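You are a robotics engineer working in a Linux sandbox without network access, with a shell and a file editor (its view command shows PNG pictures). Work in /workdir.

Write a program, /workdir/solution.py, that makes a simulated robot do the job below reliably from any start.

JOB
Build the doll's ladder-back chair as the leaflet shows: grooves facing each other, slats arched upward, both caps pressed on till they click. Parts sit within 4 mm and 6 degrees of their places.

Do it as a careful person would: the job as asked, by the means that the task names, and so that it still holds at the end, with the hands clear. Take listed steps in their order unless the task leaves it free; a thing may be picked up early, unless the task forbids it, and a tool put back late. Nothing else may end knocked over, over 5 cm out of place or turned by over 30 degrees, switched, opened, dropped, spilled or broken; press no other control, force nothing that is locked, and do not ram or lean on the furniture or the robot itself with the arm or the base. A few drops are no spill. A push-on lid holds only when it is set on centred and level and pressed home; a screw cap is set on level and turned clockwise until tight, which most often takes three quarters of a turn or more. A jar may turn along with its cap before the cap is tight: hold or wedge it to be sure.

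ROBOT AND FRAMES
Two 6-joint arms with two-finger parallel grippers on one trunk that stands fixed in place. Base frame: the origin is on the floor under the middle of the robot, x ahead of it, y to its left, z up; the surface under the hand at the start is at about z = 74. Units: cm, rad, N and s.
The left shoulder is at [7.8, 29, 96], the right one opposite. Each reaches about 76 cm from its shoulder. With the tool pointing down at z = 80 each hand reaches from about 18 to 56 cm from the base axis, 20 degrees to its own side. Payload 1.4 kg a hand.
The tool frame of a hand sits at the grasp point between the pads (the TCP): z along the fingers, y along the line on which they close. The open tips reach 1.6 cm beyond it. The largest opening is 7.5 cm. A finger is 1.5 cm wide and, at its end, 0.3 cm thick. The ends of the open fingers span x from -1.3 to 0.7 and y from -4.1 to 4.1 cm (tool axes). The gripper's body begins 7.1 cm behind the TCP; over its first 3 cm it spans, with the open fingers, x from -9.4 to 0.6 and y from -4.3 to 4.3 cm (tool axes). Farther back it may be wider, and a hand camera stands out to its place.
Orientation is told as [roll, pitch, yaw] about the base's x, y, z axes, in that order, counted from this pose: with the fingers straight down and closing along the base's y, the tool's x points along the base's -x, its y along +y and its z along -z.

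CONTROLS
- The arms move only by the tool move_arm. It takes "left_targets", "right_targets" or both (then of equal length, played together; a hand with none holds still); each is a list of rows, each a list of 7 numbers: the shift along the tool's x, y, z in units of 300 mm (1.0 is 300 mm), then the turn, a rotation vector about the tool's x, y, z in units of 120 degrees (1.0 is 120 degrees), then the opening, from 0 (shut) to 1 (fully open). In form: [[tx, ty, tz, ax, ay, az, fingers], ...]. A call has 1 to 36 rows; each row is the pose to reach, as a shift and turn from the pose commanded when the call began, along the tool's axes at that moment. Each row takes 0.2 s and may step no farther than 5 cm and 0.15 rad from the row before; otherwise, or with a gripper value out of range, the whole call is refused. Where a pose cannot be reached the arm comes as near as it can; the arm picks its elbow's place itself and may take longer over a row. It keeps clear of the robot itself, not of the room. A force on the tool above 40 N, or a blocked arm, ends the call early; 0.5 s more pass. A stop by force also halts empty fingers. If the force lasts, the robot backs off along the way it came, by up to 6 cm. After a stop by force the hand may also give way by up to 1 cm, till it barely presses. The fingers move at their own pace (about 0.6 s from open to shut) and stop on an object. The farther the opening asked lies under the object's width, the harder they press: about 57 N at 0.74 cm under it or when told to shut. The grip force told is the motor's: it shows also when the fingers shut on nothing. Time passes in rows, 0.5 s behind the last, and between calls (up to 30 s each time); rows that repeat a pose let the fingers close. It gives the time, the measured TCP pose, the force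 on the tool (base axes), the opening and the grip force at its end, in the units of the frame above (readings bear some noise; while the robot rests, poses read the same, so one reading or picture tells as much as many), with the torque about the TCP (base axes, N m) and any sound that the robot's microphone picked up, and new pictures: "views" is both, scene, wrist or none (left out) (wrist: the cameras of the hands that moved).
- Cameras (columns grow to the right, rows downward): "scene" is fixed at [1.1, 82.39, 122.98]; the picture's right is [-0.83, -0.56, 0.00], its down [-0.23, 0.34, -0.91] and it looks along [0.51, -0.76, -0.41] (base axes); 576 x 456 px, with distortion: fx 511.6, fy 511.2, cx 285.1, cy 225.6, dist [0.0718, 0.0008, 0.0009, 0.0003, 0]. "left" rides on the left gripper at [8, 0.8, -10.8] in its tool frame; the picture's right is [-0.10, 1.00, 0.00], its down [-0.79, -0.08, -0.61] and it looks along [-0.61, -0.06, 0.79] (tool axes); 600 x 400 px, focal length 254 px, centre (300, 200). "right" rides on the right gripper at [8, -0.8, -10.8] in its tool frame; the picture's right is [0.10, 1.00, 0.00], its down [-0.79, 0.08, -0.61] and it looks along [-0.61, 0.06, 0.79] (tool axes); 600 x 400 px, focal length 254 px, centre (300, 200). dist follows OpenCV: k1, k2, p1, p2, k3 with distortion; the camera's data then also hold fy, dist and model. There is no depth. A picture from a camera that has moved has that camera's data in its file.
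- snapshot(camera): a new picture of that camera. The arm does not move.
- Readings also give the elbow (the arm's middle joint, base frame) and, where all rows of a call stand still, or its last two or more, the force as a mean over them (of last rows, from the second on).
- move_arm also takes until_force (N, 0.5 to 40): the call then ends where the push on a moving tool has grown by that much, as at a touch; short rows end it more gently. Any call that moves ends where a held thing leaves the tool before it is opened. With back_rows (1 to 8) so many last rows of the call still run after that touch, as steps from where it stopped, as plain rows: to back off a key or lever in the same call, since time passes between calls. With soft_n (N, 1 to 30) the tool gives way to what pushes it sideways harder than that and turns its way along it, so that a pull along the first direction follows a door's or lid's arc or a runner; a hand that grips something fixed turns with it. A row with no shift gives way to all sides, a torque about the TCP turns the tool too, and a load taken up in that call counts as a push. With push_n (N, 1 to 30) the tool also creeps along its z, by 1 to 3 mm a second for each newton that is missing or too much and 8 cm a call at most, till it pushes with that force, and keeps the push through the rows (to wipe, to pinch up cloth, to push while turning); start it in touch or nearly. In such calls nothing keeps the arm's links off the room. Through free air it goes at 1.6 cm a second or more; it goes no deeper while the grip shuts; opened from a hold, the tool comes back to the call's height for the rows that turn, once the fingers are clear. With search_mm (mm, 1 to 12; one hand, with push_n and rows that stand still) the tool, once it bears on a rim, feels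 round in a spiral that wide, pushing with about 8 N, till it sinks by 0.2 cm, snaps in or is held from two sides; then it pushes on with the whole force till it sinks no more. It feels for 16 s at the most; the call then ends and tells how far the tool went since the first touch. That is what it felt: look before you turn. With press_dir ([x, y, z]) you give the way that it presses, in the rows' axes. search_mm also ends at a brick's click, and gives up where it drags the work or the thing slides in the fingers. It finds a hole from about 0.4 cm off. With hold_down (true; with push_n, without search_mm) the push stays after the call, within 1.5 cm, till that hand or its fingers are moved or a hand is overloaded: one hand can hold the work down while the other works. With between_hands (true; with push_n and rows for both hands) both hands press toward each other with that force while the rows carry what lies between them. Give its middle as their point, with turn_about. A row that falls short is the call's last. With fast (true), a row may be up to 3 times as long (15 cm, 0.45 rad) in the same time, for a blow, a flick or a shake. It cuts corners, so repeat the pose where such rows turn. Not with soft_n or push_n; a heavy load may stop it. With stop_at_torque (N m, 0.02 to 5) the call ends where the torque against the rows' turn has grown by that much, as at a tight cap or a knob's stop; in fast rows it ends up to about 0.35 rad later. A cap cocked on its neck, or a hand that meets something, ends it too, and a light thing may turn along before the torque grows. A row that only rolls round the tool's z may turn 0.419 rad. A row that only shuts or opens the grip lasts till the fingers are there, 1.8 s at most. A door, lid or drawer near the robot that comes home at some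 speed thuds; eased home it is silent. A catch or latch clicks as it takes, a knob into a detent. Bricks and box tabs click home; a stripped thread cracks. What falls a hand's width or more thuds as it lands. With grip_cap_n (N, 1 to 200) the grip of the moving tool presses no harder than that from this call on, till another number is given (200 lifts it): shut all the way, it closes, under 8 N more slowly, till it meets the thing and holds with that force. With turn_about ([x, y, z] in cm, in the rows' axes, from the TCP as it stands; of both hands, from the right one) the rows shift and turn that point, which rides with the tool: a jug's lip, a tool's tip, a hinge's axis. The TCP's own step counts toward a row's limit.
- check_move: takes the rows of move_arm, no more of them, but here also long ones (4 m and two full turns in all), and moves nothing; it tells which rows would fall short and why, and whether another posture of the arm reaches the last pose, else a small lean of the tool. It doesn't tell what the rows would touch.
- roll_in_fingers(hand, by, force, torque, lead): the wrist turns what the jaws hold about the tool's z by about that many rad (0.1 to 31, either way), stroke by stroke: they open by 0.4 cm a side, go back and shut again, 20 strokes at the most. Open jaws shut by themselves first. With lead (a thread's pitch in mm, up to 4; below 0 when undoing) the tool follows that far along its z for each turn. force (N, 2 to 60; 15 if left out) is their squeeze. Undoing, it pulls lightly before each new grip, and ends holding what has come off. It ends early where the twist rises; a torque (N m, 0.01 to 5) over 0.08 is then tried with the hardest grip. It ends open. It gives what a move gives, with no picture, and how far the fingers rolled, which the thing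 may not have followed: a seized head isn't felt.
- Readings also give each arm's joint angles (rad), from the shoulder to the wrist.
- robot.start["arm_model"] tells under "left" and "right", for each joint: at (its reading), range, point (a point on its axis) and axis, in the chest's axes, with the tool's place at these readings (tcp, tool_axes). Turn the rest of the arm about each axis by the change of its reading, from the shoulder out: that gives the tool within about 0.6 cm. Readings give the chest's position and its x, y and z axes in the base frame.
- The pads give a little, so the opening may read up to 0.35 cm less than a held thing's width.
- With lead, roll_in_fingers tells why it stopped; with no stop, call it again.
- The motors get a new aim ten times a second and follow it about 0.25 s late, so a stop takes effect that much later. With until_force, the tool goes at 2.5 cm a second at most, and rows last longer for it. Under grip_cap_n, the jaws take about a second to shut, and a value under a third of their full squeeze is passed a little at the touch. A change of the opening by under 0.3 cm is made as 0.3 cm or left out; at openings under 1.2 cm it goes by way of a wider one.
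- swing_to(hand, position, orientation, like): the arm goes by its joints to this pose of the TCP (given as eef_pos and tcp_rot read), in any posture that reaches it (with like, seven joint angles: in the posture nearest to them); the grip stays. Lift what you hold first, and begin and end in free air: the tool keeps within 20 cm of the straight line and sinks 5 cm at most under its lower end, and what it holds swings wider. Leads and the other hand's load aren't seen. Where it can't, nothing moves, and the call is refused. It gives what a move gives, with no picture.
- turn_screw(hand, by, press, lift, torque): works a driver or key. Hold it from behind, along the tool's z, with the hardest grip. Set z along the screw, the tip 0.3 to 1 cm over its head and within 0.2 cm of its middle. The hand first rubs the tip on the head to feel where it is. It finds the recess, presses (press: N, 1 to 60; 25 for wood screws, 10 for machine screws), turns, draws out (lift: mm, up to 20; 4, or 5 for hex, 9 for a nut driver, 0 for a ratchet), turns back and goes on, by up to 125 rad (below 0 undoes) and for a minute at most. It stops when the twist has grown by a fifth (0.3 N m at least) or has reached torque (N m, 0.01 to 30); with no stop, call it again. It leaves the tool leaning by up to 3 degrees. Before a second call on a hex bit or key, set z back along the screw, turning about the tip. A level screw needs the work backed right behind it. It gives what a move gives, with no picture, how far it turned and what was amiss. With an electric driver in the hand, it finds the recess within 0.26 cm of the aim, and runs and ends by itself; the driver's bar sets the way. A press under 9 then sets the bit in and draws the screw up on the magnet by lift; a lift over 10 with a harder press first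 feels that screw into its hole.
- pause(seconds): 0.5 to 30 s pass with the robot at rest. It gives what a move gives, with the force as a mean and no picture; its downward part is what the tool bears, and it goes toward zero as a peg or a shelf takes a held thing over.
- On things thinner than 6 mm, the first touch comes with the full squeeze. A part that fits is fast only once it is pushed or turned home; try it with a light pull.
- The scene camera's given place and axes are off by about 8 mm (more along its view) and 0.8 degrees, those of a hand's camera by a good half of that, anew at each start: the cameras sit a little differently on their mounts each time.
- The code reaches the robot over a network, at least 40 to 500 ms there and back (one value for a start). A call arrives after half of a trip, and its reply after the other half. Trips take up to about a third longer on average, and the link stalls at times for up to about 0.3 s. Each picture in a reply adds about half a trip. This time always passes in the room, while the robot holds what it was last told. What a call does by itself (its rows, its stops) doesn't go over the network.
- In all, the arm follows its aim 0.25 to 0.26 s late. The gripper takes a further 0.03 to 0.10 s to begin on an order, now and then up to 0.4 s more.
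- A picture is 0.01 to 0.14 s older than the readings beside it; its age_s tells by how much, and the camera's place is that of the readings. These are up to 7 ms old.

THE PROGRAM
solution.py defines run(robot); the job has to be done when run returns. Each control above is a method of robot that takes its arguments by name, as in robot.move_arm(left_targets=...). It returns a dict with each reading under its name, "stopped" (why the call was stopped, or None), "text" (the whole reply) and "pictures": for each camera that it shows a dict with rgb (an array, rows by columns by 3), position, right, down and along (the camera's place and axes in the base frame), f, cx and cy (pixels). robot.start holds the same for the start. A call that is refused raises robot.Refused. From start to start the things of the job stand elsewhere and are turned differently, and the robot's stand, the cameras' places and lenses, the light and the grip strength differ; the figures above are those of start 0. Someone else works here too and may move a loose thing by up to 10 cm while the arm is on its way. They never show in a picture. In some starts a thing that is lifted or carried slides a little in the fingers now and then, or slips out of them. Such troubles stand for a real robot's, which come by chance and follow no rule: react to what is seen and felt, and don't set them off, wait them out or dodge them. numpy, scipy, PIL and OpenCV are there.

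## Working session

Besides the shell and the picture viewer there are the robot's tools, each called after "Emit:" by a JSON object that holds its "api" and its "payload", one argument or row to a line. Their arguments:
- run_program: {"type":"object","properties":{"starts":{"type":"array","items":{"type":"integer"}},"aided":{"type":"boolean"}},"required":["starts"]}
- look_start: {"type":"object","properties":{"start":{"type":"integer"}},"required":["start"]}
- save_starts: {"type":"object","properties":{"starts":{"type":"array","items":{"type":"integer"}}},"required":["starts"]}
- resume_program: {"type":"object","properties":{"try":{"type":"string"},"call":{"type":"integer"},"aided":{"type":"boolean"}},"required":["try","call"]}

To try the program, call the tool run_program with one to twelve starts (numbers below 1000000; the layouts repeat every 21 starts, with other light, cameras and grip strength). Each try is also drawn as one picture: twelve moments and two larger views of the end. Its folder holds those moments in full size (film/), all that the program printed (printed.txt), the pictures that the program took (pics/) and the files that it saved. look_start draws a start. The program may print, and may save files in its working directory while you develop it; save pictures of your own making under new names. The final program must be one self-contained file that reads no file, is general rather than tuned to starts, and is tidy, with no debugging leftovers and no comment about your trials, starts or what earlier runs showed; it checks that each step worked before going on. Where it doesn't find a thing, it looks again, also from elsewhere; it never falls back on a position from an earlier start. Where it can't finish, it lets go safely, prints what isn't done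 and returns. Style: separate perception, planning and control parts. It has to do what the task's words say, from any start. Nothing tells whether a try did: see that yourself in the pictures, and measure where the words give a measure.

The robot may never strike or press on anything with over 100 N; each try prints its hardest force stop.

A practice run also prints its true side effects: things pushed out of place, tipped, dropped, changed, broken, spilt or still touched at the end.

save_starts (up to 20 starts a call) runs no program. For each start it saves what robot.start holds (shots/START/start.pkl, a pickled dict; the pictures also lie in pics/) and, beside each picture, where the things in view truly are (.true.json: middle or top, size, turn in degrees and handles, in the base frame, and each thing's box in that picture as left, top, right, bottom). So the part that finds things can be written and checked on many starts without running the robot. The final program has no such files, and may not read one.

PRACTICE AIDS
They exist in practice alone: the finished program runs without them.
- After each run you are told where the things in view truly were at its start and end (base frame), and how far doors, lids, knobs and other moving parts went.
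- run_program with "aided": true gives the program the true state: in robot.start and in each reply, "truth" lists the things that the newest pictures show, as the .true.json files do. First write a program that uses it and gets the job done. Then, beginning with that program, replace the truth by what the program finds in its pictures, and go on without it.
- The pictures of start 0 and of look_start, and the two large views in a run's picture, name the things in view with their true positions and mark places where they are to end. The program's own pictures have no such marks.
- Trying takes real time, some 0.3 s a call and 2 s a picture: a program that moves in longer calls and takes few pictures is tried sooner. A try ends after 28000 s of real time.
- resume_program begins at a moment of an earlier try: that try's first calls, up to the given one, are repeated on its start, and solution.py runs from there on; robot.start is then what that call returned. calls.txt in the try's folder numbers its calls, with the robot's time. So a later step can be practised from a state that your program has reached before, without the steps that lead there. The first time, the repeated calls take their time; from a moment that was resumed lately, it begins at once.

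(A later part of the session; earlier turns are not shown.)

```bash
cd /workdir; cat src/p3a_kin.py src/p3b_planner.py
```

```text
# =============================================================================
# Planning
# =============================================================================

class Kinematics:
    """One arm: a swivel, three parallel hinges, a wrist hinge and a roll."""

    AXES = (Z, Y, Y, Y, X, Z)
    STIFFNESS = 100 * np.array([80.0, 80.0, 80.0, 10.0, 10.0, 10.0])    # N cm per rad

    def __init__(self, start, side):
        model, joints = start['arm_model'][side], [0, 1, 3, 4, 5, 6]
        chest = pose(np.array(start['chest axes']).T, start['chest position'])
        points = apply(chest, np.array(model['point'])[joints])
        axes = np.array(model['axis'])[joints] @ chest[:3, :3].T
        tool = chest @ from_twist(to_twist(pose(np.array(model['tool_axes']).T, model['tcp'])))
        wrist = points[5] + axes[5] * (axes[5] @ (points[4] - points[5]))
        self.base = np.r_[points[0, :2], points[1, 2]]
        chain = np.array([self.base, points[1], points[2], points[3], wrist])
        self.lengths = np.linalg.norm(np.diff(chain, axis=0), axis=1)
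        out, upper, fore, drop = self.lengths
        self.links = [shift(*self.base), shift(x=out), shift(z=upper), shift(z=fore), shift(z=-drop), shift()]
        self.tool = FINGERS_DOWN @ shift(*-apply(inverse(tool), wrist))
        q = self.joints(tool)
        signs = np.sign([F[:3, :3] @ own @ given for F, own, given in zip(self.frames(q), self.AXES, axes)])
        spans = np.array(model['range'])[joints] - np.array(model['at'])[joints, None]
        self.low, self.high = np.sort(q[:, None] + signs[:, None] * spans).T
        self.low[1] = max(self.low[1], -1.0)        # leaning back farther, the arm meets the trunk

    def frames(self, q):
        steps = (link @ from_twist(np.r_[0, 0, 0, axis * angle]) for link, axis, angle in zip(self.links, self.AXES, q))
        return list(itertools.accumulate(steps, np.matmul))

    def tcp(self, q):
        return self.frames(q)[-1] @ self.tool

    def joints(self, tcp):
        """Joint angles for a pose, or for a stack of poses; the arm is straight where it is too far off."""
        out, upper, fore, drop = self.lengths
        ahead, aside, up, _ = np.moveaxis(shift(*-self.base) @ tcp @ inverse(self.tool), (-2, -1), (0, 1))
        swivel = np.arctan2(aside[3], ahead[3])
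        ahead, aside = np.cos(swivel) * ahead + np.sin(swivel) * aside, np.cos(swivel) * aside - np.sin(swivel) * ahead
        pitch = np.arctan2(ahead[2], up[2])
        hinge, roll = -np.arcsin(np.clip(aside[2], -1, 1)), np.arctan2(aside[0], aside[1])
        x, z = ahead[3] + drop * np.sin(pitch) - out, up[3] + drop * np.cos(pitch)
        elbow = np.arccos(np.clip((x * x + z * z - upper ** 2 - fore ** 2) / (2 * upper * fore), -1, 1))
        shoulder = np.arctan2(x, z) - np.arctan2(fore * np.sin(elbow), upper + fore * np.cos(elbow))
        return np.stack([swivel, shoulder, elbow, pitch - shoulder - elbow, hinge, roll], -1)

    def slack(self, q):
        """How far (rad) joint angles lie inside their ranges."""
        return np.min([np.minimum(q - self.low, self.high - q).min(-1), q[..., 2] - 0.4, 1.25 - abs(q[..., 4])], 0)

    def within_range(self, q):
        return np.clip(q, np.maximum(self.low + 0.06, [-9, -9, 0.5, -9, -9, -9]), self.high - 0.06)

    def give(self, q, force, point):
        """How far the joints' aims must lead for the hand to push with a force at a point."""
        torques = [np.cross(point - F[:3, 3], force) @ F[:3, :3] @ axis for F, axis in zip(self.frames(q), self.AXES)]
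        return np.array(torques) / self.STIFFNESS

    def outward(self, point):
        """The heading from the shoulder to a point."""
        return heading(np.asarray(point)[:2] - self.base[:2])


# The tool's pose in the part's frame, the width held, the opening beforehand, how much it is disliked,
# and how far the shutting fingers lean the part over.
Grasp = namedtuple('Grasp', 'T width opening cost lean', defaults=[np.eye(4)])


def tips_at(point, yaw, pitch):
    """The tool's pose with the lowest corner of the fingertips at the height of a point, and centred over it."""
    return tool_pose(np.add(point, 0.6 * abs(np.sin(np.radians(pitch))) * Z), yaw, pitch) @ shift(z=-1.6)


def grasps_for(kind):
    """The grasps from above, by which a part is put in and pressed home."""
    if kind == 'frame':
        rims = [((m * 4.43, -0.7), 90, 1.15) for m in (-1, 1)] + [((0, -3.97), 0, 0.8), ((0, 3.26), 0, 2.22)]
        return [Grasp(tips_at((*spot, RECESS_Z + 0.06), yaw + flip, pitch), width, width + 2.2, abs(pitch - 14) / 20)
                for spot, yaw, width in rims for flip in (0, 180) for pitch in (8, 20, 32)]
    if kind == 'post':
        return [Grasp(tool_pose(height * Z, yaw, pitch), 1.5, 4.2, abs(pitch - 34) / 12 + 4 * (yaw != 180))
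                for yaw in (0, 90, 180, 270) for pitch, height in ((25, 11.0), (34, 10.2), (42, 10.2), (50, 10.2))]
    if kind == 'slat':
        return [Grasp(way @ tips_at((0.5, 0, 1.8), 0, pitch), 0.4, 2.6, pitch / 20 + abs(lean) / 2, turn(X, lean))
                for way in EITHER_WAY for pitch in (15, 22, 29, 36, 43) for lean in (0, -6, 6, -12, 12)]
    if kind == 'cap':
        return [Grasp(tool_pose(BALL_Z * Z, yaw, pitch) @ shift(x=0.15, z=-0.6), 1.85, 4.0, abs(pitch - 25) / 20)
                for yaw in range(0, 360, 20) for pitch in (5, 15, 25, 35, 45)]
    return [Grasp(way @ tips_at((0, 0, 0.75), 0, pitch), 5.5, 7.5, abs(pitch - 10) / 20)
            for way in EITHER_WAY for pitch in (-20, -10, 0, 10, 20, 30)]


def side_grasps_for(kind):
    """The grasps by which a part that lies on its side is taken up."""
    if kind == 'cap':
        return [Grasp(tool_pose(BALL_Z * Z, yaw, pitch) @ shift(x=0.15, z=-out), 1.85, 4.0, cost + abs(pitch) / 30)
                for yaw in range(0, 360, 20) for pitch in (-105, -90, -75, -60, -45, 70, 80, 90, 100, 115)
                for out, cost in ((1.0, 2), (1.35, 20))]
    if kind == 'post':
        spots = [roll @ shift(z=height) @ turn(Y, 90) @ way for roll in turned(90) for height in (3.2, 5) for way in EITHER_WAY]
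        width, depth, most_lean = 1.5, 0.55, 15
    elif kind == 'slat':
        flank = shift(1.9, 0, slat_band(1.9).mean()) @ turn(Y, 28)
        spots = [way @ flank @ turn(X, face) for way in EITHER_WAY for face in (-90, 90)]
        width, depth, most_lean = 1.1, 0.2, 8
    else:
        return []
    return [Grasp(spot @ tips_at(-depth * Z, 0, pitch), width, width + 1.8, abs(pitch) / 15 + abs(lean) / 4,
                  spot @ turn(X, lean) @ inverse(spot))
            for spot in spots for pitch in (-15, 0, 15, 27, 37) for lean in (0, -most_lean, most_lean)]


def all_grasps_for(kind):
    return grasps_for(kind) + side_grasps_for(kind)


def final_grasps_for(kind):
    """The grasps by which a part can be brought to its place."""
    return all_grasps_for(kind) if kind == 'cap' else grasps_for(kind)


def held_from_above(part):
    return tilt(part.T) > 120


def pokes_at(point):
    """The ways of setting the shut fingertips on a point of a part."""
    return [Grasp(tips_at(point, yaw, pitch), 0.0, 0.0, pitch / 30) for yaw in (0, 90, 180, 270) for pitch in (10, 25, 40)]


class Mating:
    """A point of a held part and the opening in the chair that it has to enter.

    `attitude` is the part's turn relative to the frame; `mouth` is a point of the part `host`.
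    """

    def __init__(self, part, tip, attitude, host, mouth):
        self.part, self.tip, self.attitude = part, np.array(tip, float), attitude
        self.host, self.mouth = host, mouth

    @property
    def opening(self):
        """The opening's pose, level and turned as the chair is."""
        return shift(*apply(self.host.world, self.mouth)) @ turn(Z, heading(self.host.lineage[-1].world[:3, 0]))

    @property
    def offset(self):
        return apply(inverse(self.opening) @ self.part.world, self.tip)

    def tool(self, x=0.0, y=0.0, z=0.0):
        """The pose of the tool that gives the tip this offset from the opening."""
        return self.opening @ shift(x, y, z) @ self.attitude @ shift(*-self.tip) @ inverse(self.part.T)


class Planner:
    """Chooses places, grasps, viewpoints and paths that are in reach and clear of things."""

    ROOM_TO_WORK, ROOM_TO_PASS = 1.0, 2.6
    BEST_SITE = np.array([37.0, 1.0, TABLE_Z])
    TRUNK = corners([9], range(-12, 13, 4), range(80, 130, 4))
    PLATFORM = np.vstack([corners([x], np.arange(-42, 43, 1.5), [z]) for x, z in ((16, 80), (16, 83.3), (13, 83.3), (10, 83.3))])

    def __init__(self, start, scene):
        self.scene = scene
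        self.arms = {side: Kinematics(start, side) for side in SIDES}
        self.whim = 0.0         # how much chance goes into the choice of a grasp, so that a failing one isn't tried for ever

    def as_read(self, side, tcp):
        """What the readings will say when the tool truly is at a pose."""
        hand = self.scene.hands[side]
        return tcp @ hand.read.seen_from(hand.tcp)

    def slack(self, side, tcp):
        arm = self.arms[side]
        return arm.slack(arm.joints(self.as_read(side, tcp))) - 0.05

    def limbs(self, side, tcp):
        """Points on the middle lines of an arm's column, upper arm and forearm."""
        arm = self.arms[side]
        base, shoulder, elbow, hinge, wrist = (F[:3, 3] for F in arm.frames(arm.joints(tcp))[:5])
        return (np.linspace(base - 13 * Z, base, 5), np.linspace(shoulder, elbow, 8),
                np.vstack([np.linspace(elbow, hinge, 8), np.linspace(hinge, wrist, 3)]))

    def obstacles(self, side, with_other_hand=True, without=None):
        """Points on all that a hand could run into, and the extra berth that each one gets."""
        other = self.scene.hands[other_side(side)]
        groups = [(self.TRUNK, 0.0), (self.PLATFORM, 2.2)]
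        groups += [(apply(thing.world, thing.shape.skin), 0.0) for thing in self.scene.known()
                   if without not in thing.lineage and (not thing.held or (with_other_hand and other.tcp in thing.lineage))]
        if with_other_hand:
            groups += [(apply(node.world, node.shape.skin), 2.0) for node in other.fingers + [other.palm]]
            groups.append((np.vstack(self.limbs(other_side(side), other.tcp.world)), 6.0))
        return np.vstack([points for points, _ in groups]), np.concatenate([np.full(len(p), berth) for p, berth in groups])

    def clearance(self, side, tcp, obstacles, width=None, loaded=False):
        """The room round a hand at a pose. Fingers and their load need 1 cm less, which is credited to them."""
        hand, (points, berths) = self.scene.hands[side], obstacles
        width = hand.width if width is None else width
        bodies = [(tcp, hand.palm.shape, 0.0)]
        bodies += [(tcp @ shift(y=m * width / 2), finger.shape, 1.0) for m, finger in zip((-1, 1), hand.fingers)]
        if loaded:
            bodies += [(tcp @ thing.seen_from(hand.tcp), thing.shape, 1.0) for thing in self.scene.family(hand.tcp)]
        (column, upper_arm, forearm), eye = self.limbs(side, tcp), [(tcp @ hand.mount)[:3, 3]]
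        room = min((cdist(forearm, points) - berths).min() - 4.5, cdist(eye, column).min() - 9, cdist(eye, upper_arm).min() - 7.3)
        for T, shape, credit in bodies:
            vertices, local = apply(T, shape.vertices), apply(inverse(T), points)
            room = min(room, credit + (vertices[:, 2] - self.scene.ground(vertices)).min())
            near = np.linalg.norm(local - shape.centre, axis=1) < shape.radius + berths + 4
            if near.any():
                room = min(room, credit + (shape.distance(local[near]) - berths[near]).min())
        return min(room, 4.0)

    def _through(self, side, stops):
        """Closely spaced poses along straight lines in joint space."""
        arm, poses = self.arms[side], []
        error = inverse(self.as_read(side, np.eye(4)))
        joints = [arm.joints(self.as_read(side, stop)) for stop in stops]
        joints[1:-1] = [arm.within_range(q) for q in joints[1:-1]]
        for a, b in zip(joints, joints[1:]):
            distance, angle = gap(arm.tcp(a), arm.tcp(b))
            count = int(np.ceil(max(distance / 2.2, angle / 5.5, np.abs(b - a).max() / 0.12)))
            poses += [arm.tcp(q) @ error for q in np.linspace(a, b, count + 1)[1:]]
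        return poses or [stops[-1]]

    def path(self, side, goal, width=None):
        """Poses that take a hand and its load to a goal, over or round what is in the way; None if there are none."""
        hand, obstacles = self.scene.hands[side], self.obstacles(side)
        start, width = hand.tcp.world, max(hand.width, width or 0.0)
        ends = [(T[:3, 3], self.clearance(side, T, obstacles, width, True)) for T in (start, goal)]

        def shortfall(T):
            needed = min([self.ROOM_TO_PASS] + [room - 0.4 + 0.1 * np.linalg.norm(T[:3, 3] - at) for at, room in ends])
            return needed - self.clearance(side, T, obstacles, width, True)

        def way_out(T, level, back):
            """Stops that lead straight up to a level and, past the first, toward the shoulder too."""
            inward, height = unit(np.r_[self.arms[side].base[:2] - T[:2, 3], 0]), max(0.0, level - T[2, 3])
            return [T] + [shift(*step) @ T for step in np.linspace(min(height, 3) * Z, height * Z + back * inward, 2 + int(height / 7))]

        low, high = sorted([start[2, 3], goal[2, 3]])
        routes = [[start, goal]] + [way_out(start, level, back) + way_out(goal, level, back)[::-1]
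                                    for level in [low + 4, low + 9, *np.arange(high, 117, 4)] for back in (0, 7, 14)]
        routes.sort(key=lambda stops: sum(gap(a, b)[0] for a, b in zip(stops, stops[1:])))
        best, least = None, 1.0
        for stops in routes:
            poses, worst = self._through(side, stops), 0.0
            for T in poses:
                worst = max(worst, shortfall(T))
                if worst >= least:
                    break
            else:
                best, least = poses, worst
                if worst == 0:
                    break
        return best

    def lookout(self, side, number=0):
        """Poses high over a hand's own side from which it overlooks the table; the first is its resting place."""
        x, y, z, yaw, pitch = [(28, 26, 104, -6, 13), (30, 38, 102, 14, 0), (30, 17, 103, 5, 0), (37, 22, 103, 15, 26)][number]
        m = 1 if side == 'left' else -1
        return tool_pose((x, m * y, z), m * yaw, pitch)

    def _out_of_view(self, side, tcp, points):
        """Which points the camera of a shut hand misses from a pose: those beside its picture or behind the hand."""
        hand, local = self.scene.hands[side], apply(inverse(tcp), points)
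        x, y, depth = apply(inverse(hand.mount), local).T
        behind = [node.shape.hides(hand.mount[:3, 3], local, 0.3) for node in hand.fingers + [hand.palm]]
        return np.any(behind + [abs(x) > 1.1 * depth, abs(y) > 0.72 * depth], 0)

    def viewpoint(self, side, points, elevation, across=None):
        """A pose from which a shut hand's camera sees the points and the chair, as square to the heading `across` as may be."""
        hand, target = self.scene.hands[side], np.mean(points, 0)
        obstacles, outward = self.obstacles(side), self.arms[side].outward(target)
        blockers = [node for node in self.scene.blockers() if node.parent is not hand.tcp]
        seat = apply(self.scene.frame.world, corners((-5, 0, 5), (-4, 4), [SEAT_Z]))
        bearing, dip, distance, aside, above = corners(outward + np.arange(-75, 76, 12.5), elevation + np.array([-12, 0, 12]),
                                                       range(17, 33, 3), range(-40, 41, 20), range(-22, 27, 12)).T
        eyes = target - distance[:, None] * tool_poses(bearing, 90 - dip, 0 * dip)[:, :3, 2]
        tcps = tool_poses(bearing + aside, 52 + above - dip, 0 * dip) @ shift(*-hand.mount[:3, 3])
        tcps[:, :3, 3] += eyes
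        costs = distance + abs(dip - elevation) / 5 + abs(bearing + aside - outward) / 25 + cdist(eyes, [hand.camera.position])[:, 0] / 20
        costs += 0 if across is None else 14 * abs(np.cos(np.radians(bearing - across)))
        costs[self.slack(side, tcps) < 0.05] = np.inf
        best, least = self.lookout(side), np.inf
        for k in np.argsort(costs):
            if costs[k] < least:
                missed = hidden(eyes[k], points, blockers) | self._out_of_view(side, tcps[k], points)
                cost = costs[k] + 30 * missed.mean() + 10 * self._out_of_view(side, tcps[k], seat).mean()
                if cost < least and self.clearance(side, tcps[k], obstacles, 0.0) > 3.0:
                    best, least = tcps[k], cost
        if across is not None: eye = (best @ hand.mount)[:3, 3]; DBG('view', side, float(least), 'far %.0f off %.0f seat %.1f' % (np.linalg.norm(eye - target), wrap(2 * (heading(target - eye) - across - 90)) / 2, 1 - self._out_of_view(side, best, seat).mean()))  #DEV
        return best

    def site(self, part):
        """The best free place for the chair that leaves a hand room to take a part."""
        frame, spots = self.scene.frame, corners(np.arange(32, 51), np.arange(-14, 15), [TABLE_Z])
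        costs = np.linalg.norm(spots - self.BEST_SITE, axis=1) + np.maximum(0, -spots[:, 1]) / 2
        for thing in self.scene.known():
            if frame not in thing.lineage and not thing.held:
                costs += 30 * np.maximum(0, 8.5 - thing.shape.distance(apply(inverse(thing.world), spots + 0.5 * Z)))
        stances = [self.stance(spot) for spot in spots[np.argsort(costs)[:300]]]
        chair = np.vstack([apply(thing.seen_from(frame), thing.shape.skin) for thing in self.scene.family(frame)])
        holds = [] if part.held or frame in part.lineage else self.picks(part, all_grasps_for(part.kind), without=frame)
        holds = holds[::1 + len(holds) // 12]
        return next((stance for stance in stances for _, side, grasp in holds
                     if self.pick_cost(side, part.world, grasp, (apply(stance, chair), np.full(len(chair), 1.8))) < np.inf), stances[0])

    def stance(self, spot):
        """The chair's pose at a spot: turned so that each arm can set in a post and watch the other at it."""
        return shift(*spot[:2], TABLE_Z) @ turn(Z, self.arms['left'].outward(spot) - 28)

    def strain(self, side, tcp, leeway=0.0):
        """Grows as poses near the joints' ends, lie far out or lean out of the arm's plane; infinite out of reach."""
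        arm, slack = self.arms[side], np.minimum(self.slack(side, tcp), self.slack(side, raised(tcp, 5))) + leeway
        out = np.linalg.norm(tcp[..., :2, 3] - arm.base[:2], axis=-1)
        return np.where(slack > 0, 0.2 / (abs(slack) + 0.05), np.inf) + out / 15 + abs(arm.joints(tcp)[..., 4])

    def pick_cost(self, side, lies, grasp, obstacles):
        """How awkward it is to come down on a part where it lies and take it so; infinite if it can't be done."""
        tcp, rooms = lies @ grasp.lean @ grasp.T, []
        strain = self.strain(side, tcp) if tcp[2, 2] < -0.5 else np.inf
        for height in (0.3, 2.5, 5, 8) if strain < np.inf else ():
            rooms.append(self.clearance(side, raised(tcp, height), obstacles, grasp.opening))
            if rooms[-1] < self.ROOM_TO_WORK + 0.1 * (height - 0.3):
                return np.inf
        return grasp.cost + strain + sum(max(0, 2.2 - room) for room in rooms[1:]) + 3 * abs(tcp[2, 1])

    def picks(self, part, grasps, without=None):
        """The cost, hand and grasp of each way in which an empty hand can take a part, the easiest first."""
        options = []
        for side, hand in self.scene.hands.items():
            if not self.scene.family(hand.tcp):
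                obstacles, whims = self.obstacles(side, False, without), self.whim * self.scene.random.random(len(grasps))
                options += [(self.pick_cost(side, part.world, grasp, obstacles) + whim, side, grasp) for grasp, whim in zip(grasps, whims)]
        return sorted((option for option in options if option[0] < np.inf), key=lambda option: option[0])

    def best_place(self, side, grasp, places, leeway=0.0):
        """The cost and number of the place to which a hand most easily brings what it holds so."""
        obstacles, tcps = self.obstacles(side, False), np.reshape(places, (-1, 4, 4)) @ grasp.T
        strains = self.strain(side, tcps, leeway / 10)
        for k in np.argsort(strains):
            if strains[k] < np.inf and self.clearance(side, tcps[k], obstacles, grasp.width + 0.8) > self.ROOM_TO_WORK - leeway:
                return 2 * strains[k], k
        return np.inf, None

    def useful(self, side, grasps, places):
        """Those of the grasps with which a hand gets to one of the places, each at the cost of that."""
        return [grasp._replace(cost=cost) for grasp in grasps if (cost := self.best_place(side, grasp, places)[0]) < np.inf]

    def transfer(self, part, grasps, places):
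        """The best hand and grasp to take a part to one of the places; None if there is none."""
        best, least = None, np.inf
        for cost, side, grasp in self.picks(part, grasps):
            cost += self.best_place(side, grasp, places)[0] if cost + 4 < least else np.inf
            if cost < least:
                best, least = (side, grasp), cost
        return best

    def _room_between(self, giver, held, grasp):
        """The room between two hands on one part."""
        giving, taking = self.scene.hands[giver], self.scene.hands[other_side(giver)]
        points = np.vstack([finger.shape.skin + m * held.width / 2 * Y for m, finger in zip((-1, 1), giving.fingers)] + [giving.palm.shape.skin])
        points = apply(inverse(grasp.T) @ held.T, points)
        rooms = [finger.shape.distance(points - m * width / 2 * Y).min()
                 for m, finger in zip((-1, 1), taking.fingers) for width in (grasp.width, grasp.opening)]
        return min(rooms + [taking.palm.shape.distance(points).min() - 1])

    def _taking_poses(self, side, count=20000):
        """Many poses between the arms in which a hand could take a part over, and how awkward each is."""
        draws = self.scene.random.uniform((30, -25, 86, -20, 0, -100), (55, 25, 112, 110, 85, 100), (count, 6))
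        poses = tool_poses(draws[:, 3] * (1 if side == 'right' else -1), draws[:, 4], draws[:, 5])
        poses[:, :3, 3] = draws[:, :3]
        over_chair = np.maximum(0, 16 - np.linalg.norm(draws[:, :2] - self.scene.frame.position[:2], axis=1))
        costs = self.strain(side, poses) + self.strain(side, poses @ shift(z=-5)) + draws[:, 2] / 8 + over_chair / 4
        return poses[costs < np.inf], costs[costs < np.inf]

    def meetings(self, giver, held, grasps):
        """Yields the giver's pose and the taker's grasp for each way of handing over a part held so, the easiest first."""
        taker, options = other_side(giver), []
        grasps = [grasp for grasp in grasps if gap(grasp.lean, np.eye(4))[1] < 1 and self._room_between(giver, held, grasp) > 0.45]
        if not grasps:
            return
        (takings, strains), obstacles = self._taking_poses(taker), self.obstacles(giver, False)
        for grasp in grasps:
            givings = takings @ (inverse(grasp.T) @ held.T)
            costs = np.where(givings[:, 2, 2] < 0.2, self.strain(giver, givings) + strains + grasp.cost, np.inf)
            best = [k for k in np.argsort(costs)[:150] if costs[k] < np.inf]
            options.append((costs.min(), givings[best], takings[best], grasp))
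        for _, givings, takings, grasp in sorted(options, key=lambda option: option[0]):
            for giving, taking in zip(givings, takings):
                ends = ((giver, giving), (taker, taking), (taker, taking @ shift(z=-5)))
                if all(self.clearance(side, tcp, obstacles, grasp.opening, True) > 3.5 for side, tcp in ends) \
                        and cdist(self.limbs(giver, giving)[2], self.limbs(taker, taking)[2]).min() > 14:
                    yield giving, grasp
                    break

    def relay(self, part, holds, places):
        """Of some holds (hand and grasp), the first from which the fewest hand-overs lead to one of the places.

        Gives that hold and the first meeting, or None. Only posts and slats have room for two hands.
        """
        if part.kind not in ('post', 'slat'):
            return None
        useful = {side: self.useful(side, grasps_for(part.kind), places) for side in SIDES}

        def last_meeting(side, held):
            return next(self.meetings(side, held, useful[other_side(side)]), None)

        for hold in holds:
            if meeting := last_meeting(*hold):
                return hold, meeting
        for hold in holds:
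            for meeting in self.meetings(*hold, all_grasps_for(part.kind)):
                if last_meeting(other_side(hold[0]), meeting[1]):
                    return hold, meeting
        return None

    def first_hold(self, part, places):
        """The hand and grasp by which to pick up a part that is to go to one of the places; None if there is none."""
        choice = self.transfer(part, final_grasps_for(part.kind), places)
        if choice or self.scene.fitted([part]):
            return choice
        holds = [(side, grasp) for _, side, grasp in self.picks(part, all_grasps_for(part.kind))[:20]]
        plan = self.relay(part, holds, places)
        return plan[0] if plan else next(iter(holds), None)

    def resting_place(self, side, part, places):
        """A pose on a free bit of the table for the part in a hand, best one from which it can later go straight to one of the places."""
        arm, obstacles, options = self.arms[side], self.obstacles(side, False), []
        spots = corners(np.arange(34, 50), np.arange(-45, 46), [TABLE_Z])
        heights = self.scene.ground(spots[:, None] + circle(part.shape.radius + 1, 0, 12))
        spots[:, 2] = heights.max(1)
        room = cdist(spots[:, :2], obstacles[0][obstacles[0][:, 2] > TABLE_Z + BOARD_TOP + 0.1, :2]).min(1) - part.shape.radius
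        spot = spots[np.argmin(abs(np.linalg.norm((spots - arm.base)[:, :2], axis=1) - 33) / 4 + 20 * np.ptp(heights, 1) - np.minimum(room, 10))]
        later = self.useful(side, final_grasps_for(part.kind), places)
        for number, attitude in enumerate([part.world, tool_pose((0, 0, 0), 0, 15) @ part.T]):
            for place in turned(20, attitude):
                place = shift(*spot - np.r_[apply(place, part.shape.centre)[:2], apply(place, part.shape.vertices)[:, 2].min()]) @ place
                tcp = place @ inverse(part.T)
                ease = min([30] + [self.pick_cost(side, place, grasp, obstacles) for grasp in later if (place @ grasp.T)[2, 2] < -0.8])
                tight = max(0, 2 - self.clearance(side, raised(tcp, 1.5), obstacles, loaded=True))
                options.append((self.strain(side, tcp) + ease + 30 * (number + tight), place))
        return min(options, key=lambda option: option[0])[1]

    def shove(self, part, grasps, goal):
        """The hand, grasp and turn that bring a part to a goal's spot, turned as far toward the goal as one grasp can."""
        wanted, options = heading((goal @ inverse(part.world))[:3, 0]), []
        for cost, side, grasp in self.picks(part, grasps):
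            obstacles = self.obstacles(side, False, part)
            for whole in (wanted, wanted - np.copysign(360, wanted)):
                for angle in np.linspace(whole, 0, 2 + int(abs(whole) / 15)):
                    way = [slide(part.world, goal[:3, 3], angle, share) @ grasp.T for share in (1, 0.8, 0.6, 0.4, 0.2)]
                    if all(self.strain(side, tcp) < np.inf for tcp in way) \
                            and self.clearance(side, raised(way[0], 1), obstacles, grasp.opening) > 0.9:
                        left_over = abs(whole - angle)
                        options.append((cost + 5 * (left_over > 0) + left_over / 20, side, grasp, angle))
                        break
        if not options:
            raise Trouble(f'no hand can take the {part.kind} as it lies')
        return min(options, key=lambda option: option[0])[1:]
```

```bash
cd /workdir; cat src/p4_control.py src/p5_handling.py
```

```text
# =============================================================================
# Control
# =============================================================================

class Arm:
    """Drives one soft-jointed arm. Goals are true poses of the tool, as the scene estimates them."""

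    WIDEST = 7.5
    MOST_LEAD = 0.03
    RUN_UP = np.array([0.018, 0.028, 0.02, 0.025, 0.022, 0.025])

    def __init__(self, robot, side, planner):
        self.robot, self.side, self.planner = robot, side, planner
        self.scene, self.model = planner.scene, planner.arms[side]
        self.hand = self.scene.hands[side]
        self.reply = robot.start
        self.aim = self.hand.read.T         # the commanded pose
        self.opening = self.WIDEST          # the commanded opening
        self.clicked = False                # whether something was heard to click home
        self.lead = np.zeros(6)             # how far the joints' aims lie ahead of where they come to rest

    @property
    def tcp(self):
        return self.hand.tcp.world

    @property
    def load(self):
        return next((thing for thing in self.scene.things if thing.parent is self.hand.tcp), None)

    @property
    def hold(self):
        return Grasp(inverse(self.load.T), self.hand.width, self.hand.width, 0.0)

    @property
    def empty(self):
        return self.hand.width < 0.15

    @property  #DEV
    def force(self):  #DEV
        return np.array(self.reply.get(self.side + '_mean force', self.reply[self.side + '_contact_force']))  #DEV
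  #DEV
    def _play(self, aims, openings=None, **options):
        """Runs through commanded poses, one each 0.2 s unless a step is too long for that."""
        rows, last = [], self.aim
        for aim, opening in zip(aims, [self.opening] * len(aims) if openings is None else openings):
            distance, angle = gap(last, aim)
            count = int(max(distance / 4.5, angle / 8)) + 1
            rows += [(between(last, aim, (k + 1) / count), opening) for k in range(count)]
            last = aim
        while rows:
            batch = list(itertools.takewhile(lambda row: gap(self.aim, row[0])[1] < 115, rows[:36]))
            rows = rows[len(batch):]
            units = np.repeat([30, np.radians(120)], 3)
            targets = [np.r_[to_twist(inverse(self.aim) @ aim) / units, opening / self.WIDEST].tolist() for aim, opening in batch]
            try:
                self.reply = self.robot.move_arm(**{self.side + '_targets': targets}, **options)
            except self.robot.Refused as refusal:
                raise Trouble(f'the robot refused a move ({refusal})') from refusal
            self.scene.follow(self.reply, self.side)
            self.aim, self.opening = batch[-1]
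            self.clicked |= bool(re.search(r'heard:.*(snap|click)', self.reply['text']))
            self._check()

    def _check(self):
        """Raises a trouble if the last call ended early or the load is gone."""
        fault = self.reply['stopped'] or ('out of reach' in self.reply['text']) * f'the {self.side} hand has fallen short'
        if fault:
            self.aim = self.hand.read.T
        if self.load and (self.empty or 'left the tool' in fault):
            fault = f'the {self.load.kind} has slipped out'
            self.scene.forget(self.load)
        if fault:
            raise Trouble(fault)

    def _joints_for(self, tcp):
        return self.model.joints(self.planner.as_read(self.side, tcp)) + self.lead

    def _aims(self, joints):
        return [self.model.tcp(np.clip(q, self.model.low + 0.015, self.model.high - 0.015)) for q in joints]

    def follow(self, poses, opening=None):
        self.opening = self.opening if opening is None else opening
        self._play(self._aims([self._joints_for(T) for T in poses + poses[-1:]]))

    def travel(self, goal, opening=None):
        """Goes to a goal on a path that is clear."""
        way = self.planner.path(self.side, goal, opening)
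        if not way:
            raise Trouble(f'the {self.side} hand has no free way')
        self.follow(way, opening)

    def glide(self, goal, step=0.5):
        """Goes straight to a goal."""
        start, end = self.model.joints(self.aim), self._joints_for(goal)
        distance, angle = gap(self.aim, self.model.tcp(end))
        shares = np.linspace(0, 1, int(max(distance, angle / 3) / step) + 2)[1:]
        line = [self.model.joints(between(self.model.tcp(start), self.model.tcp(end), share)) for share in shares]
        self._play(self._aims(line + [end]))

    def settle(self, goal, trust=1.0, up=Z):
        """Comes down on a goal with every joint from the same side as ever, so that friction and play repeat.

        What the joints then still trail by is learnt, as far as `trust` says.
        """
        if np.linalg.norm(np.cross(goal[:3, 3] - self.tcp[:3, 3], up)) > 5:
            raise Trouble(f'the {self.side} hand is not where it should be')
        end = self._joints_for(goal)
        above = self._joints_for(shift(*up) @ goal) - end
        sense = np.where(np.abs(above) > 1e-3, np.sign(above), 1)
        sense[4] = -1
        run_up = sense * np.maximum(np.abs(above), self.RUN_UP)
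        top = self.model.tcp(end + run_up)
        way_up = [between(self.aim, top, share) for share in np.linspace(0, 1, int(gap(self.aim, top)[0]) + 2)[1:]]
        self._play(self._aims([self.model.joints(T) for T in way_up] + [end + k * run_up for k in (1, 0.7, 0.4, 0.2, 0.07, 0, 0)]))
        trail = self.model.joints(self.aim) - self.model.joints(self.hand.read.T)
        self.lead += trust * (np.clip(trail, -self.MOST_LEAD, self.MOST_LEAD) - self.lead)

    def press(self, point, *stages):
        """Leans on what the tool touches at a point. Each stage is a pose of the tool and the force to push with there."""
        joints = [self.model.joints(self.aim)]
        for goal, force in stages:
            end = self._joints_for(goal)
            end = end + self.model.give(end, force, point)
            joints += list(np.linspace(joints[-1], end, int(np.abs(end - joints[-1]).max() / 0.012) + 2)[1:])
        self._play(self._aims(joints[1:] + joints[-1:]))

    def grip(self, width):
        """Shuts the fingers, slowly till they are about to touch. Unless they stop at this width, they open again."""
        before, holds = self.opening, False
        openings = list(np.arange(width + 0.1, before - 0.3, 0.5)[::-1]) + [0.0] * 2
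        try:
            self._play([self.aim] * len(openings), openings)
            DBG('grip', self.hand.width, self.force)
            holds = abs(self.hand.width - width) < 0.35 and not self.empty
        finally:
            if not holds:
                self.open(before)
        return holds

    def open(self, opening):
        self._play([self.aim] * 2, [opening] * 2)

    def snapshot(self):
        self.scene.see(self.side, self.robot.snapshot(camera=self.side)['pictures'][self.side])


class Handler:
    """What the two arms can do together: look for things, take them, pass them on and put them in."""

    def __init__(self, robot):
        self.scene = Scene(robot.start)
        self.planner = Planner(robot.start, self.scene)
        self.arms = {side: Arm(robot, side, self.planner) for side in SIDES}
        self.frame = self.scene.frame

    def other(self, arm):
        return self.arms[other_side(arm.side)]

    # ---- Looking

    def look(self, arms=None, things=None):
        """Takes pictures and updates the scene. Returns the things that are not where they were thought to be."""
        for arm in arms or self.arms.values():
            if arm.side not in self.scene.views:
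                arm.snapshot()
        astray = self.scene.track(things or self.scene.known())
        if astray: DBG('astray', [t.kind for t in astray], *self.scene.report)  #DEV
        return astray

    def observe(self, arm, touched=0.0):
        """Looks at the part in a hand and at the chair with both cameras; a touch may have shifted them."""
        scene = self.scene
        scene.loosen(self.frame, touched * spread(0, 0, 0.04, 0.6, 0.6))
        scene.loosen(arm.hand.tcp, touched * loose(0.1, 0.5))
        for thing in [self.frame, arm.load] + scene.fitted(scene.posts):
            scene.jolt(thing, touched)
        return self.look(things=scene.family(self.frame) + [arm.load]) & {self.frame, arm.load}

    def verify(self, arm, touched=0.0):
        for thing in self.observe(arm, touched):
            raise Trouble(f'the {thing.kind} is not where it was')

    def gauge(self, arm):
        arm.snapshot()
        self.scene.gauge(arm.load)

    def search(self, wanted, goals, least):
        """Takes each hand to a goal and looks from there for the wanted things. Tells whether all are known then."""
        scene = self.scene
        for arm in self.arms.values():
            self.reach(arm, goals(arm), 0.0)
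        for thing in self.look() & set(wanted + scene.boards):
            if not thing.held:
                scene.forget(thing)
        for thing in wanted:
            if not thing.known and thing.parent is None and (scene.boards[0].known or thing is scene.boards[0]):
                demand = min(least, scene.SURE_MATCH) if thing.kind in ('board', 'frame') else least
                found = scene.find(thing, 14, demand) or scene.find(thing, np.inf, demand)
                DBG('find', thing.kind, found, thing.centre, heading(thing.world[:3, 0]), tilt(thing.world))
        return all(thing.known for thing in wanted)

    def survey(self, wanted):
        """Looks over the table, from more places and with less demand if need be, till the wanted things are found."""
        planner = self.planner

        def close_by(arm):
            missed = next(thing for thing in wanted if not thing.known)
            if arm.load or missed.centre[2] < TABLE_Z:
                return planner.lookout(arm.side)
            return planner.viewpoint(arm.side, np.r_[missed.centre[:2], TABLE_Z + 1.5] + circle(4, 0, 6), 55)

        lookouts = [lambda arm, number=number: planner.lookout(arm.side, number) for number in range(4)]
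        for least, goals in itertools.product((0.57, 0.48), lookouts[:1] + [close_by] + lookouts[1:]):
            if self.search(wanted, goals, least):
                return

    def watch(self, worker, points, elevation):
        """Brings the idle hand's camera to where it sees the points from the side."""
        arm = self.other(worker)
        across = heading(np.mean(points, 0) - worker.hand.camera.position)
        arm.travel(self.planner.viewpoint(arm.side, points, elevation, across), 0.0)

    # ---- Taking and putting down

    def rest(self, arm, lookout=0):
        goal = self.planner.lookout(arm.side, lookout)
        if gap(arm.tcp, goal)[0] > 4:
            arm.travel(goal)

    def reach(self, arm, goal, opening=None):
        """Takes a hand to a goal; the other one steps back first if it is in the way."""
        planner = self.planner
        for lookout in (0, 1):
            rooms = [planner.clearance(arm.side, T, planner.obstacles(arm.side, both), opening, True)
                     for T in (goal, between(arm.tcp, goal, 0.5)) for both in (True, False)]
            if all(shared >= min(alone, planner.ROOM_TO_PASS) for shared, alone in (rooms[:2], rooms[2:])):
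                if way := planner.path(arm.side, goal, opening):
                    return arm.follow(way, opening)
            self.rest(self.other(arm), lookout)
        return arm.travel(goal, opening)

    def approach(self, arm, part, grasp):
        """Steers a hand by sight to just short of a grasp. Tells whether the part was still there."""
        scene, T = self.scene, grasp.lean @ grasp.T
        up = -(part.world @ T)[:3, 2] if part.held else Z

        def short_by(distance):
            return shift(*distance * up) @ part.world @ T

        rise = 4.5 if part.held else part.vertices[:, 2].max() + 3.2 - short_by(0)[2, 3]
        if part.held:
            arm.travel(short_by(rise + 1), grasp.opening)
        else:
            self.reach(arm, short_by(rise + 1), grasp.opening)
            scene.jolt(part.lineage[-1])
        arm.settle(short_by(rise), up=up)
        for _ in range(5):
            if part in self.look([arm]):
                return False
            miss = np.abs(to_twist(inverse(short_by(0.4)) @ arm.tcp)[:3])
            DBG('approach', part.kind, tw(inverse(short_by(0.4)) @ arm.tcp), *scene.report)
            if (miss < (0.22, 0.12, 0.22)).all():
                break
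            arm.settle(short_by(0.4), 0.7, up)
        return True

    def pick(self, arm, part, grasp, lift=0.0):
        """Takes a part from where it rests, or out of the other hand."""
        scene = self.scene
        if not self.approach(arm, part, grasp):
            scene.distrust(part)
            raise Trouble(f'the {part.kind} is not where it was')
        goal = part.world @ grasp.lean @ grasp.T
        tip = apply(goal, 1.6 * Z)
        arm.glide(raised(goal, -0.25 * (tip[2] < scene.ground(tip) + 0.25)), 0.2)
        off = to_twist(inverse(goal) @ arm.tcp) * (1, 0, 1, 0, 1, 0)
        if not arm.grip(grasp.width):
            scene.distrust(part)
            raise Trouble(f'the fingers did not close on the {part.kind}')
        scene.hold(part, arm.hand, inverse(grasp.T @ from_twist(off)))
        if lift:
            arm.glide(raised(arm.tcp, lift + 1.3))

    def change_hold(self, giver, targets):
        """Passes a part to the other hand, or lays it down handily, as a step toward a hold that gets it to one of the targets."""
        part, taker = giver.load, self.other(giver)
        self.gauge(giver)
        plan = self.planner.relay(part, [(giver.side, giver.hold)], targets)
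        if plan is None:
            self.lay_down(giver, targets)
            return
        meeting, grasp = plan[1]
        DBG('hand over', giver.side, meeting[:3, 3], self.planner.arms[giver.side].joints(meeting), tw(grasp.T))
        self.rest(taker)
        self.reach(giver, meeting)
        self.gauge(giver)
        taker.travel(part.world @ grasp.T @ shift(z=-5.5), grasp.opening)
        try:
            self.pick(taker, part, grasp)
            giver.open(giver.hand.width + 1.0)
        finally:
            idle = giver if taker.load else taker
            idle.glide(idle.tcp @ shift(z=-5), 1.0)
        self.rest(giver)

    def place_chair(self, part):
        """Sets the chair where both arms can work on it, and out of the way of a part that is wanted."""
        scene, planner = self.scene, self.planner
        farthest, most_askew = (7, 20) if scene.fitted(scene.posts) else (4, 12)
        for _ in range(6):
            stands = self.frame.world
            askew = gap(stands, planner.stance(stands[:3, 3]))[1] > most_askew
            near = np.linalg.norm(stands[:3, 3] - planner.BEST_SITE) < farthest
            if near and not askew and (part.held or scene.fitted([part]) or planner.picks(part, all_grasps_for(part.kind))):
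                return
            goal = planner.site(part)
            if gap(stands, goal)[0] < 1.5 and not askew:
                return
            self.shove(self.frame, grasps_for('frame'), goal)
        raise Trouble('the chair does not come to stand where it should')

    def take(self, part, places, lift):
        """Gets a part into a hand that can bring it to one of some places on the chair. Gives that arm and the place's number."""
        planner = self.planner
        for _ in range(7):
            self.place_chair(part)
            targets = [self.frame.world @ place for place in places]
            arm = next((arm for arm in self.arms.values() if arm.load is part), None)
            if arm:
                number = planner.best_place(arm.side, arm.hold, targets, 0.5)[1]
                if number is not None and (held_from_above(part) or part.kind == 'cap'):
                    return arm, number
                self.change_hold(arm, targets)
            elif choice := planner.first_hold(part, targets):
                DBG(part.kind, choice[0], tw(choice[1].T), tilt(choice[1].lean))
                self.pick(self.arms[choice[0]], part, choice[1], 0 if self.scene.fitted([part]) else lift)
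            else:
                raise Trouble(f'no hand can take the {part.kind} as it lies')
        raise Trouble(f'no hand gets a good hold of the {part.kind}')

    def let_go(self, arm, parent, T, doubt, room=2.0):
        part = arm.load
        self.scene.put(part, parent, T, doubt)
        arm.open(min(arm.hand.width + room, arm.WIDEST))

    def set_down(self, arm, place):
        """Lowers the thing in a hand to a place just under it, lets go and looks whether it stays there."""
        thing, goal = arm.load, place @ inverse(arm.load.T)
        arm.settle(raised(goal, 0.8))
        arm.glide(raised(goal, -0.1), 0.25)
        self.let_go(arm, None, level_with(place, thing.world), spread())
        self.scene.jolt(thing, 1.5)
        arm.glide(raised(arm.tcp, 4), 1.0)
        if thing in self.look([arm]):
            raise Trouble(f'the {thing.kind} is not where it was put')

    def shove(self, thing, grasps, goal):
        """Carries a thing low over the table to a goal's spot, and turns it toward the goal."""
        side, grasp, angle = self.planner.shove(thing, grasps, goal)
        DBG('shove', side, grasp.T[:3, 3], angle, goal[:2, 3])
        arm, rest = self.arms[side], thing.world
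        self.pick(arm, thing, grasp, 1.0)
        self.rest(self.other(arm))
        count = int(max(gap(rest, goal)[0] / 1.2, abs(angle) / 5)) + 2
        way = [slide(level_with(rest, thing.world), goal[:3, 3], angle, share) for share in np.linspace(0, 1, count)]
        arm.follow([raised(T, 1.8) @ inverse(thing.T) for T in way])
        self.set_down(arm, way[-1])

    def lay_down(self, arm, targets=()):
        """Leaves the part in a hand on a free bit of the table."""
        place = self.planner.resting_place(arm.side, arm.load, targets)
        DBG('lay down', arm.side, place[:3, 3])
        self.reach(arm, raised(place @ arm.hold.T, 3))
        self.set_down(arm, place)

    # ---- Putting in

    def offer(self, arm, mating, elevation):
        """Carries a part to above its opening, high enough even if it slides in the fingers, and sets the other hand to watch."""
        for height in (2.5 + self.scene.overhang(mating.part), 3.5):
            self.gauge(arm)
            self.reach(arm, mating.tool(z=height))
        self.watch(arm, apply(mating.opening, corners((-0.5, 0.5), (-0.5, 0.5), (0.1, 1.5))), elevation)
        arm.settle(mating.tool(z=2.4))
        self.scene.jolt(mating.part, 3)
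        self.scene.jolt(self.frame)
        self.look()
        DBG('offer', mating.offset, tw(mating.part.T), *self.scene.report)
        self.verify(arm)
        arm.settle(mating.tool(z=1.0), 0.6)
        self.verify(arm, 0.3)
        DBG('offer', mating.offset, *self.scene.report)

    def engage(self, arm, matings, wiggle=0.0, leeway=0.45):
        """Lowers a part till each of its points in turn has entered its opening, and tries anew where one lands on a rim.

        It feels about by `wiggle` on the way down; a point that is more than `leeway` off has gone past its opening.
        """
        stood = self.frame.world
        for attempt in range(16):
            arm.settle(matings[0].tool(z=0.45), 0.35)
            self.verify(arm, 1.0 if attempt else 0.3)
            DBG('hover', matings[0].offset, tw(inverse(matings[0].tool()) @ arm.tcp)[3:], min(self.scene.report, key=lambda r: r[3:]))
            if gap(stood, self.frame.world)[0] > 2 or tilt(self.frame.world) > 4:
                raise Trouble('the chair has shifted')
            if np.abs(matings[0].offset[:2]).max() > 0.22:
                continue
            for mating, depth in zip(matings, (0.5, 0.7)):
                heights = np.arange(0.3, -depth, -0.035 if wiggle else -0.2)
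                sway = wiggle * np.sin(np.outer(np.arange(len(heights)), (1.1, 1.45)) + self.scene.random.uniform(0, 2 * np.pi, 2))
                arm.follow([mating.tool(x, y, z) for (x, y), z in zip(sway, heights)] + [mating.tool(z=-depth)])
                self.verify(arm, 1.0)
                DBG('DOWN', mating.offset, arm.force, min(self.scene.report, key=lambda r: r[3:]))
                if mating.offset[2] > -0.2 or np.abs(mating.offset[:2]).max() > leeway:
                    break
            else:
                return
        raise Trouble(f'the {arm.load.kind} does not go in')
```

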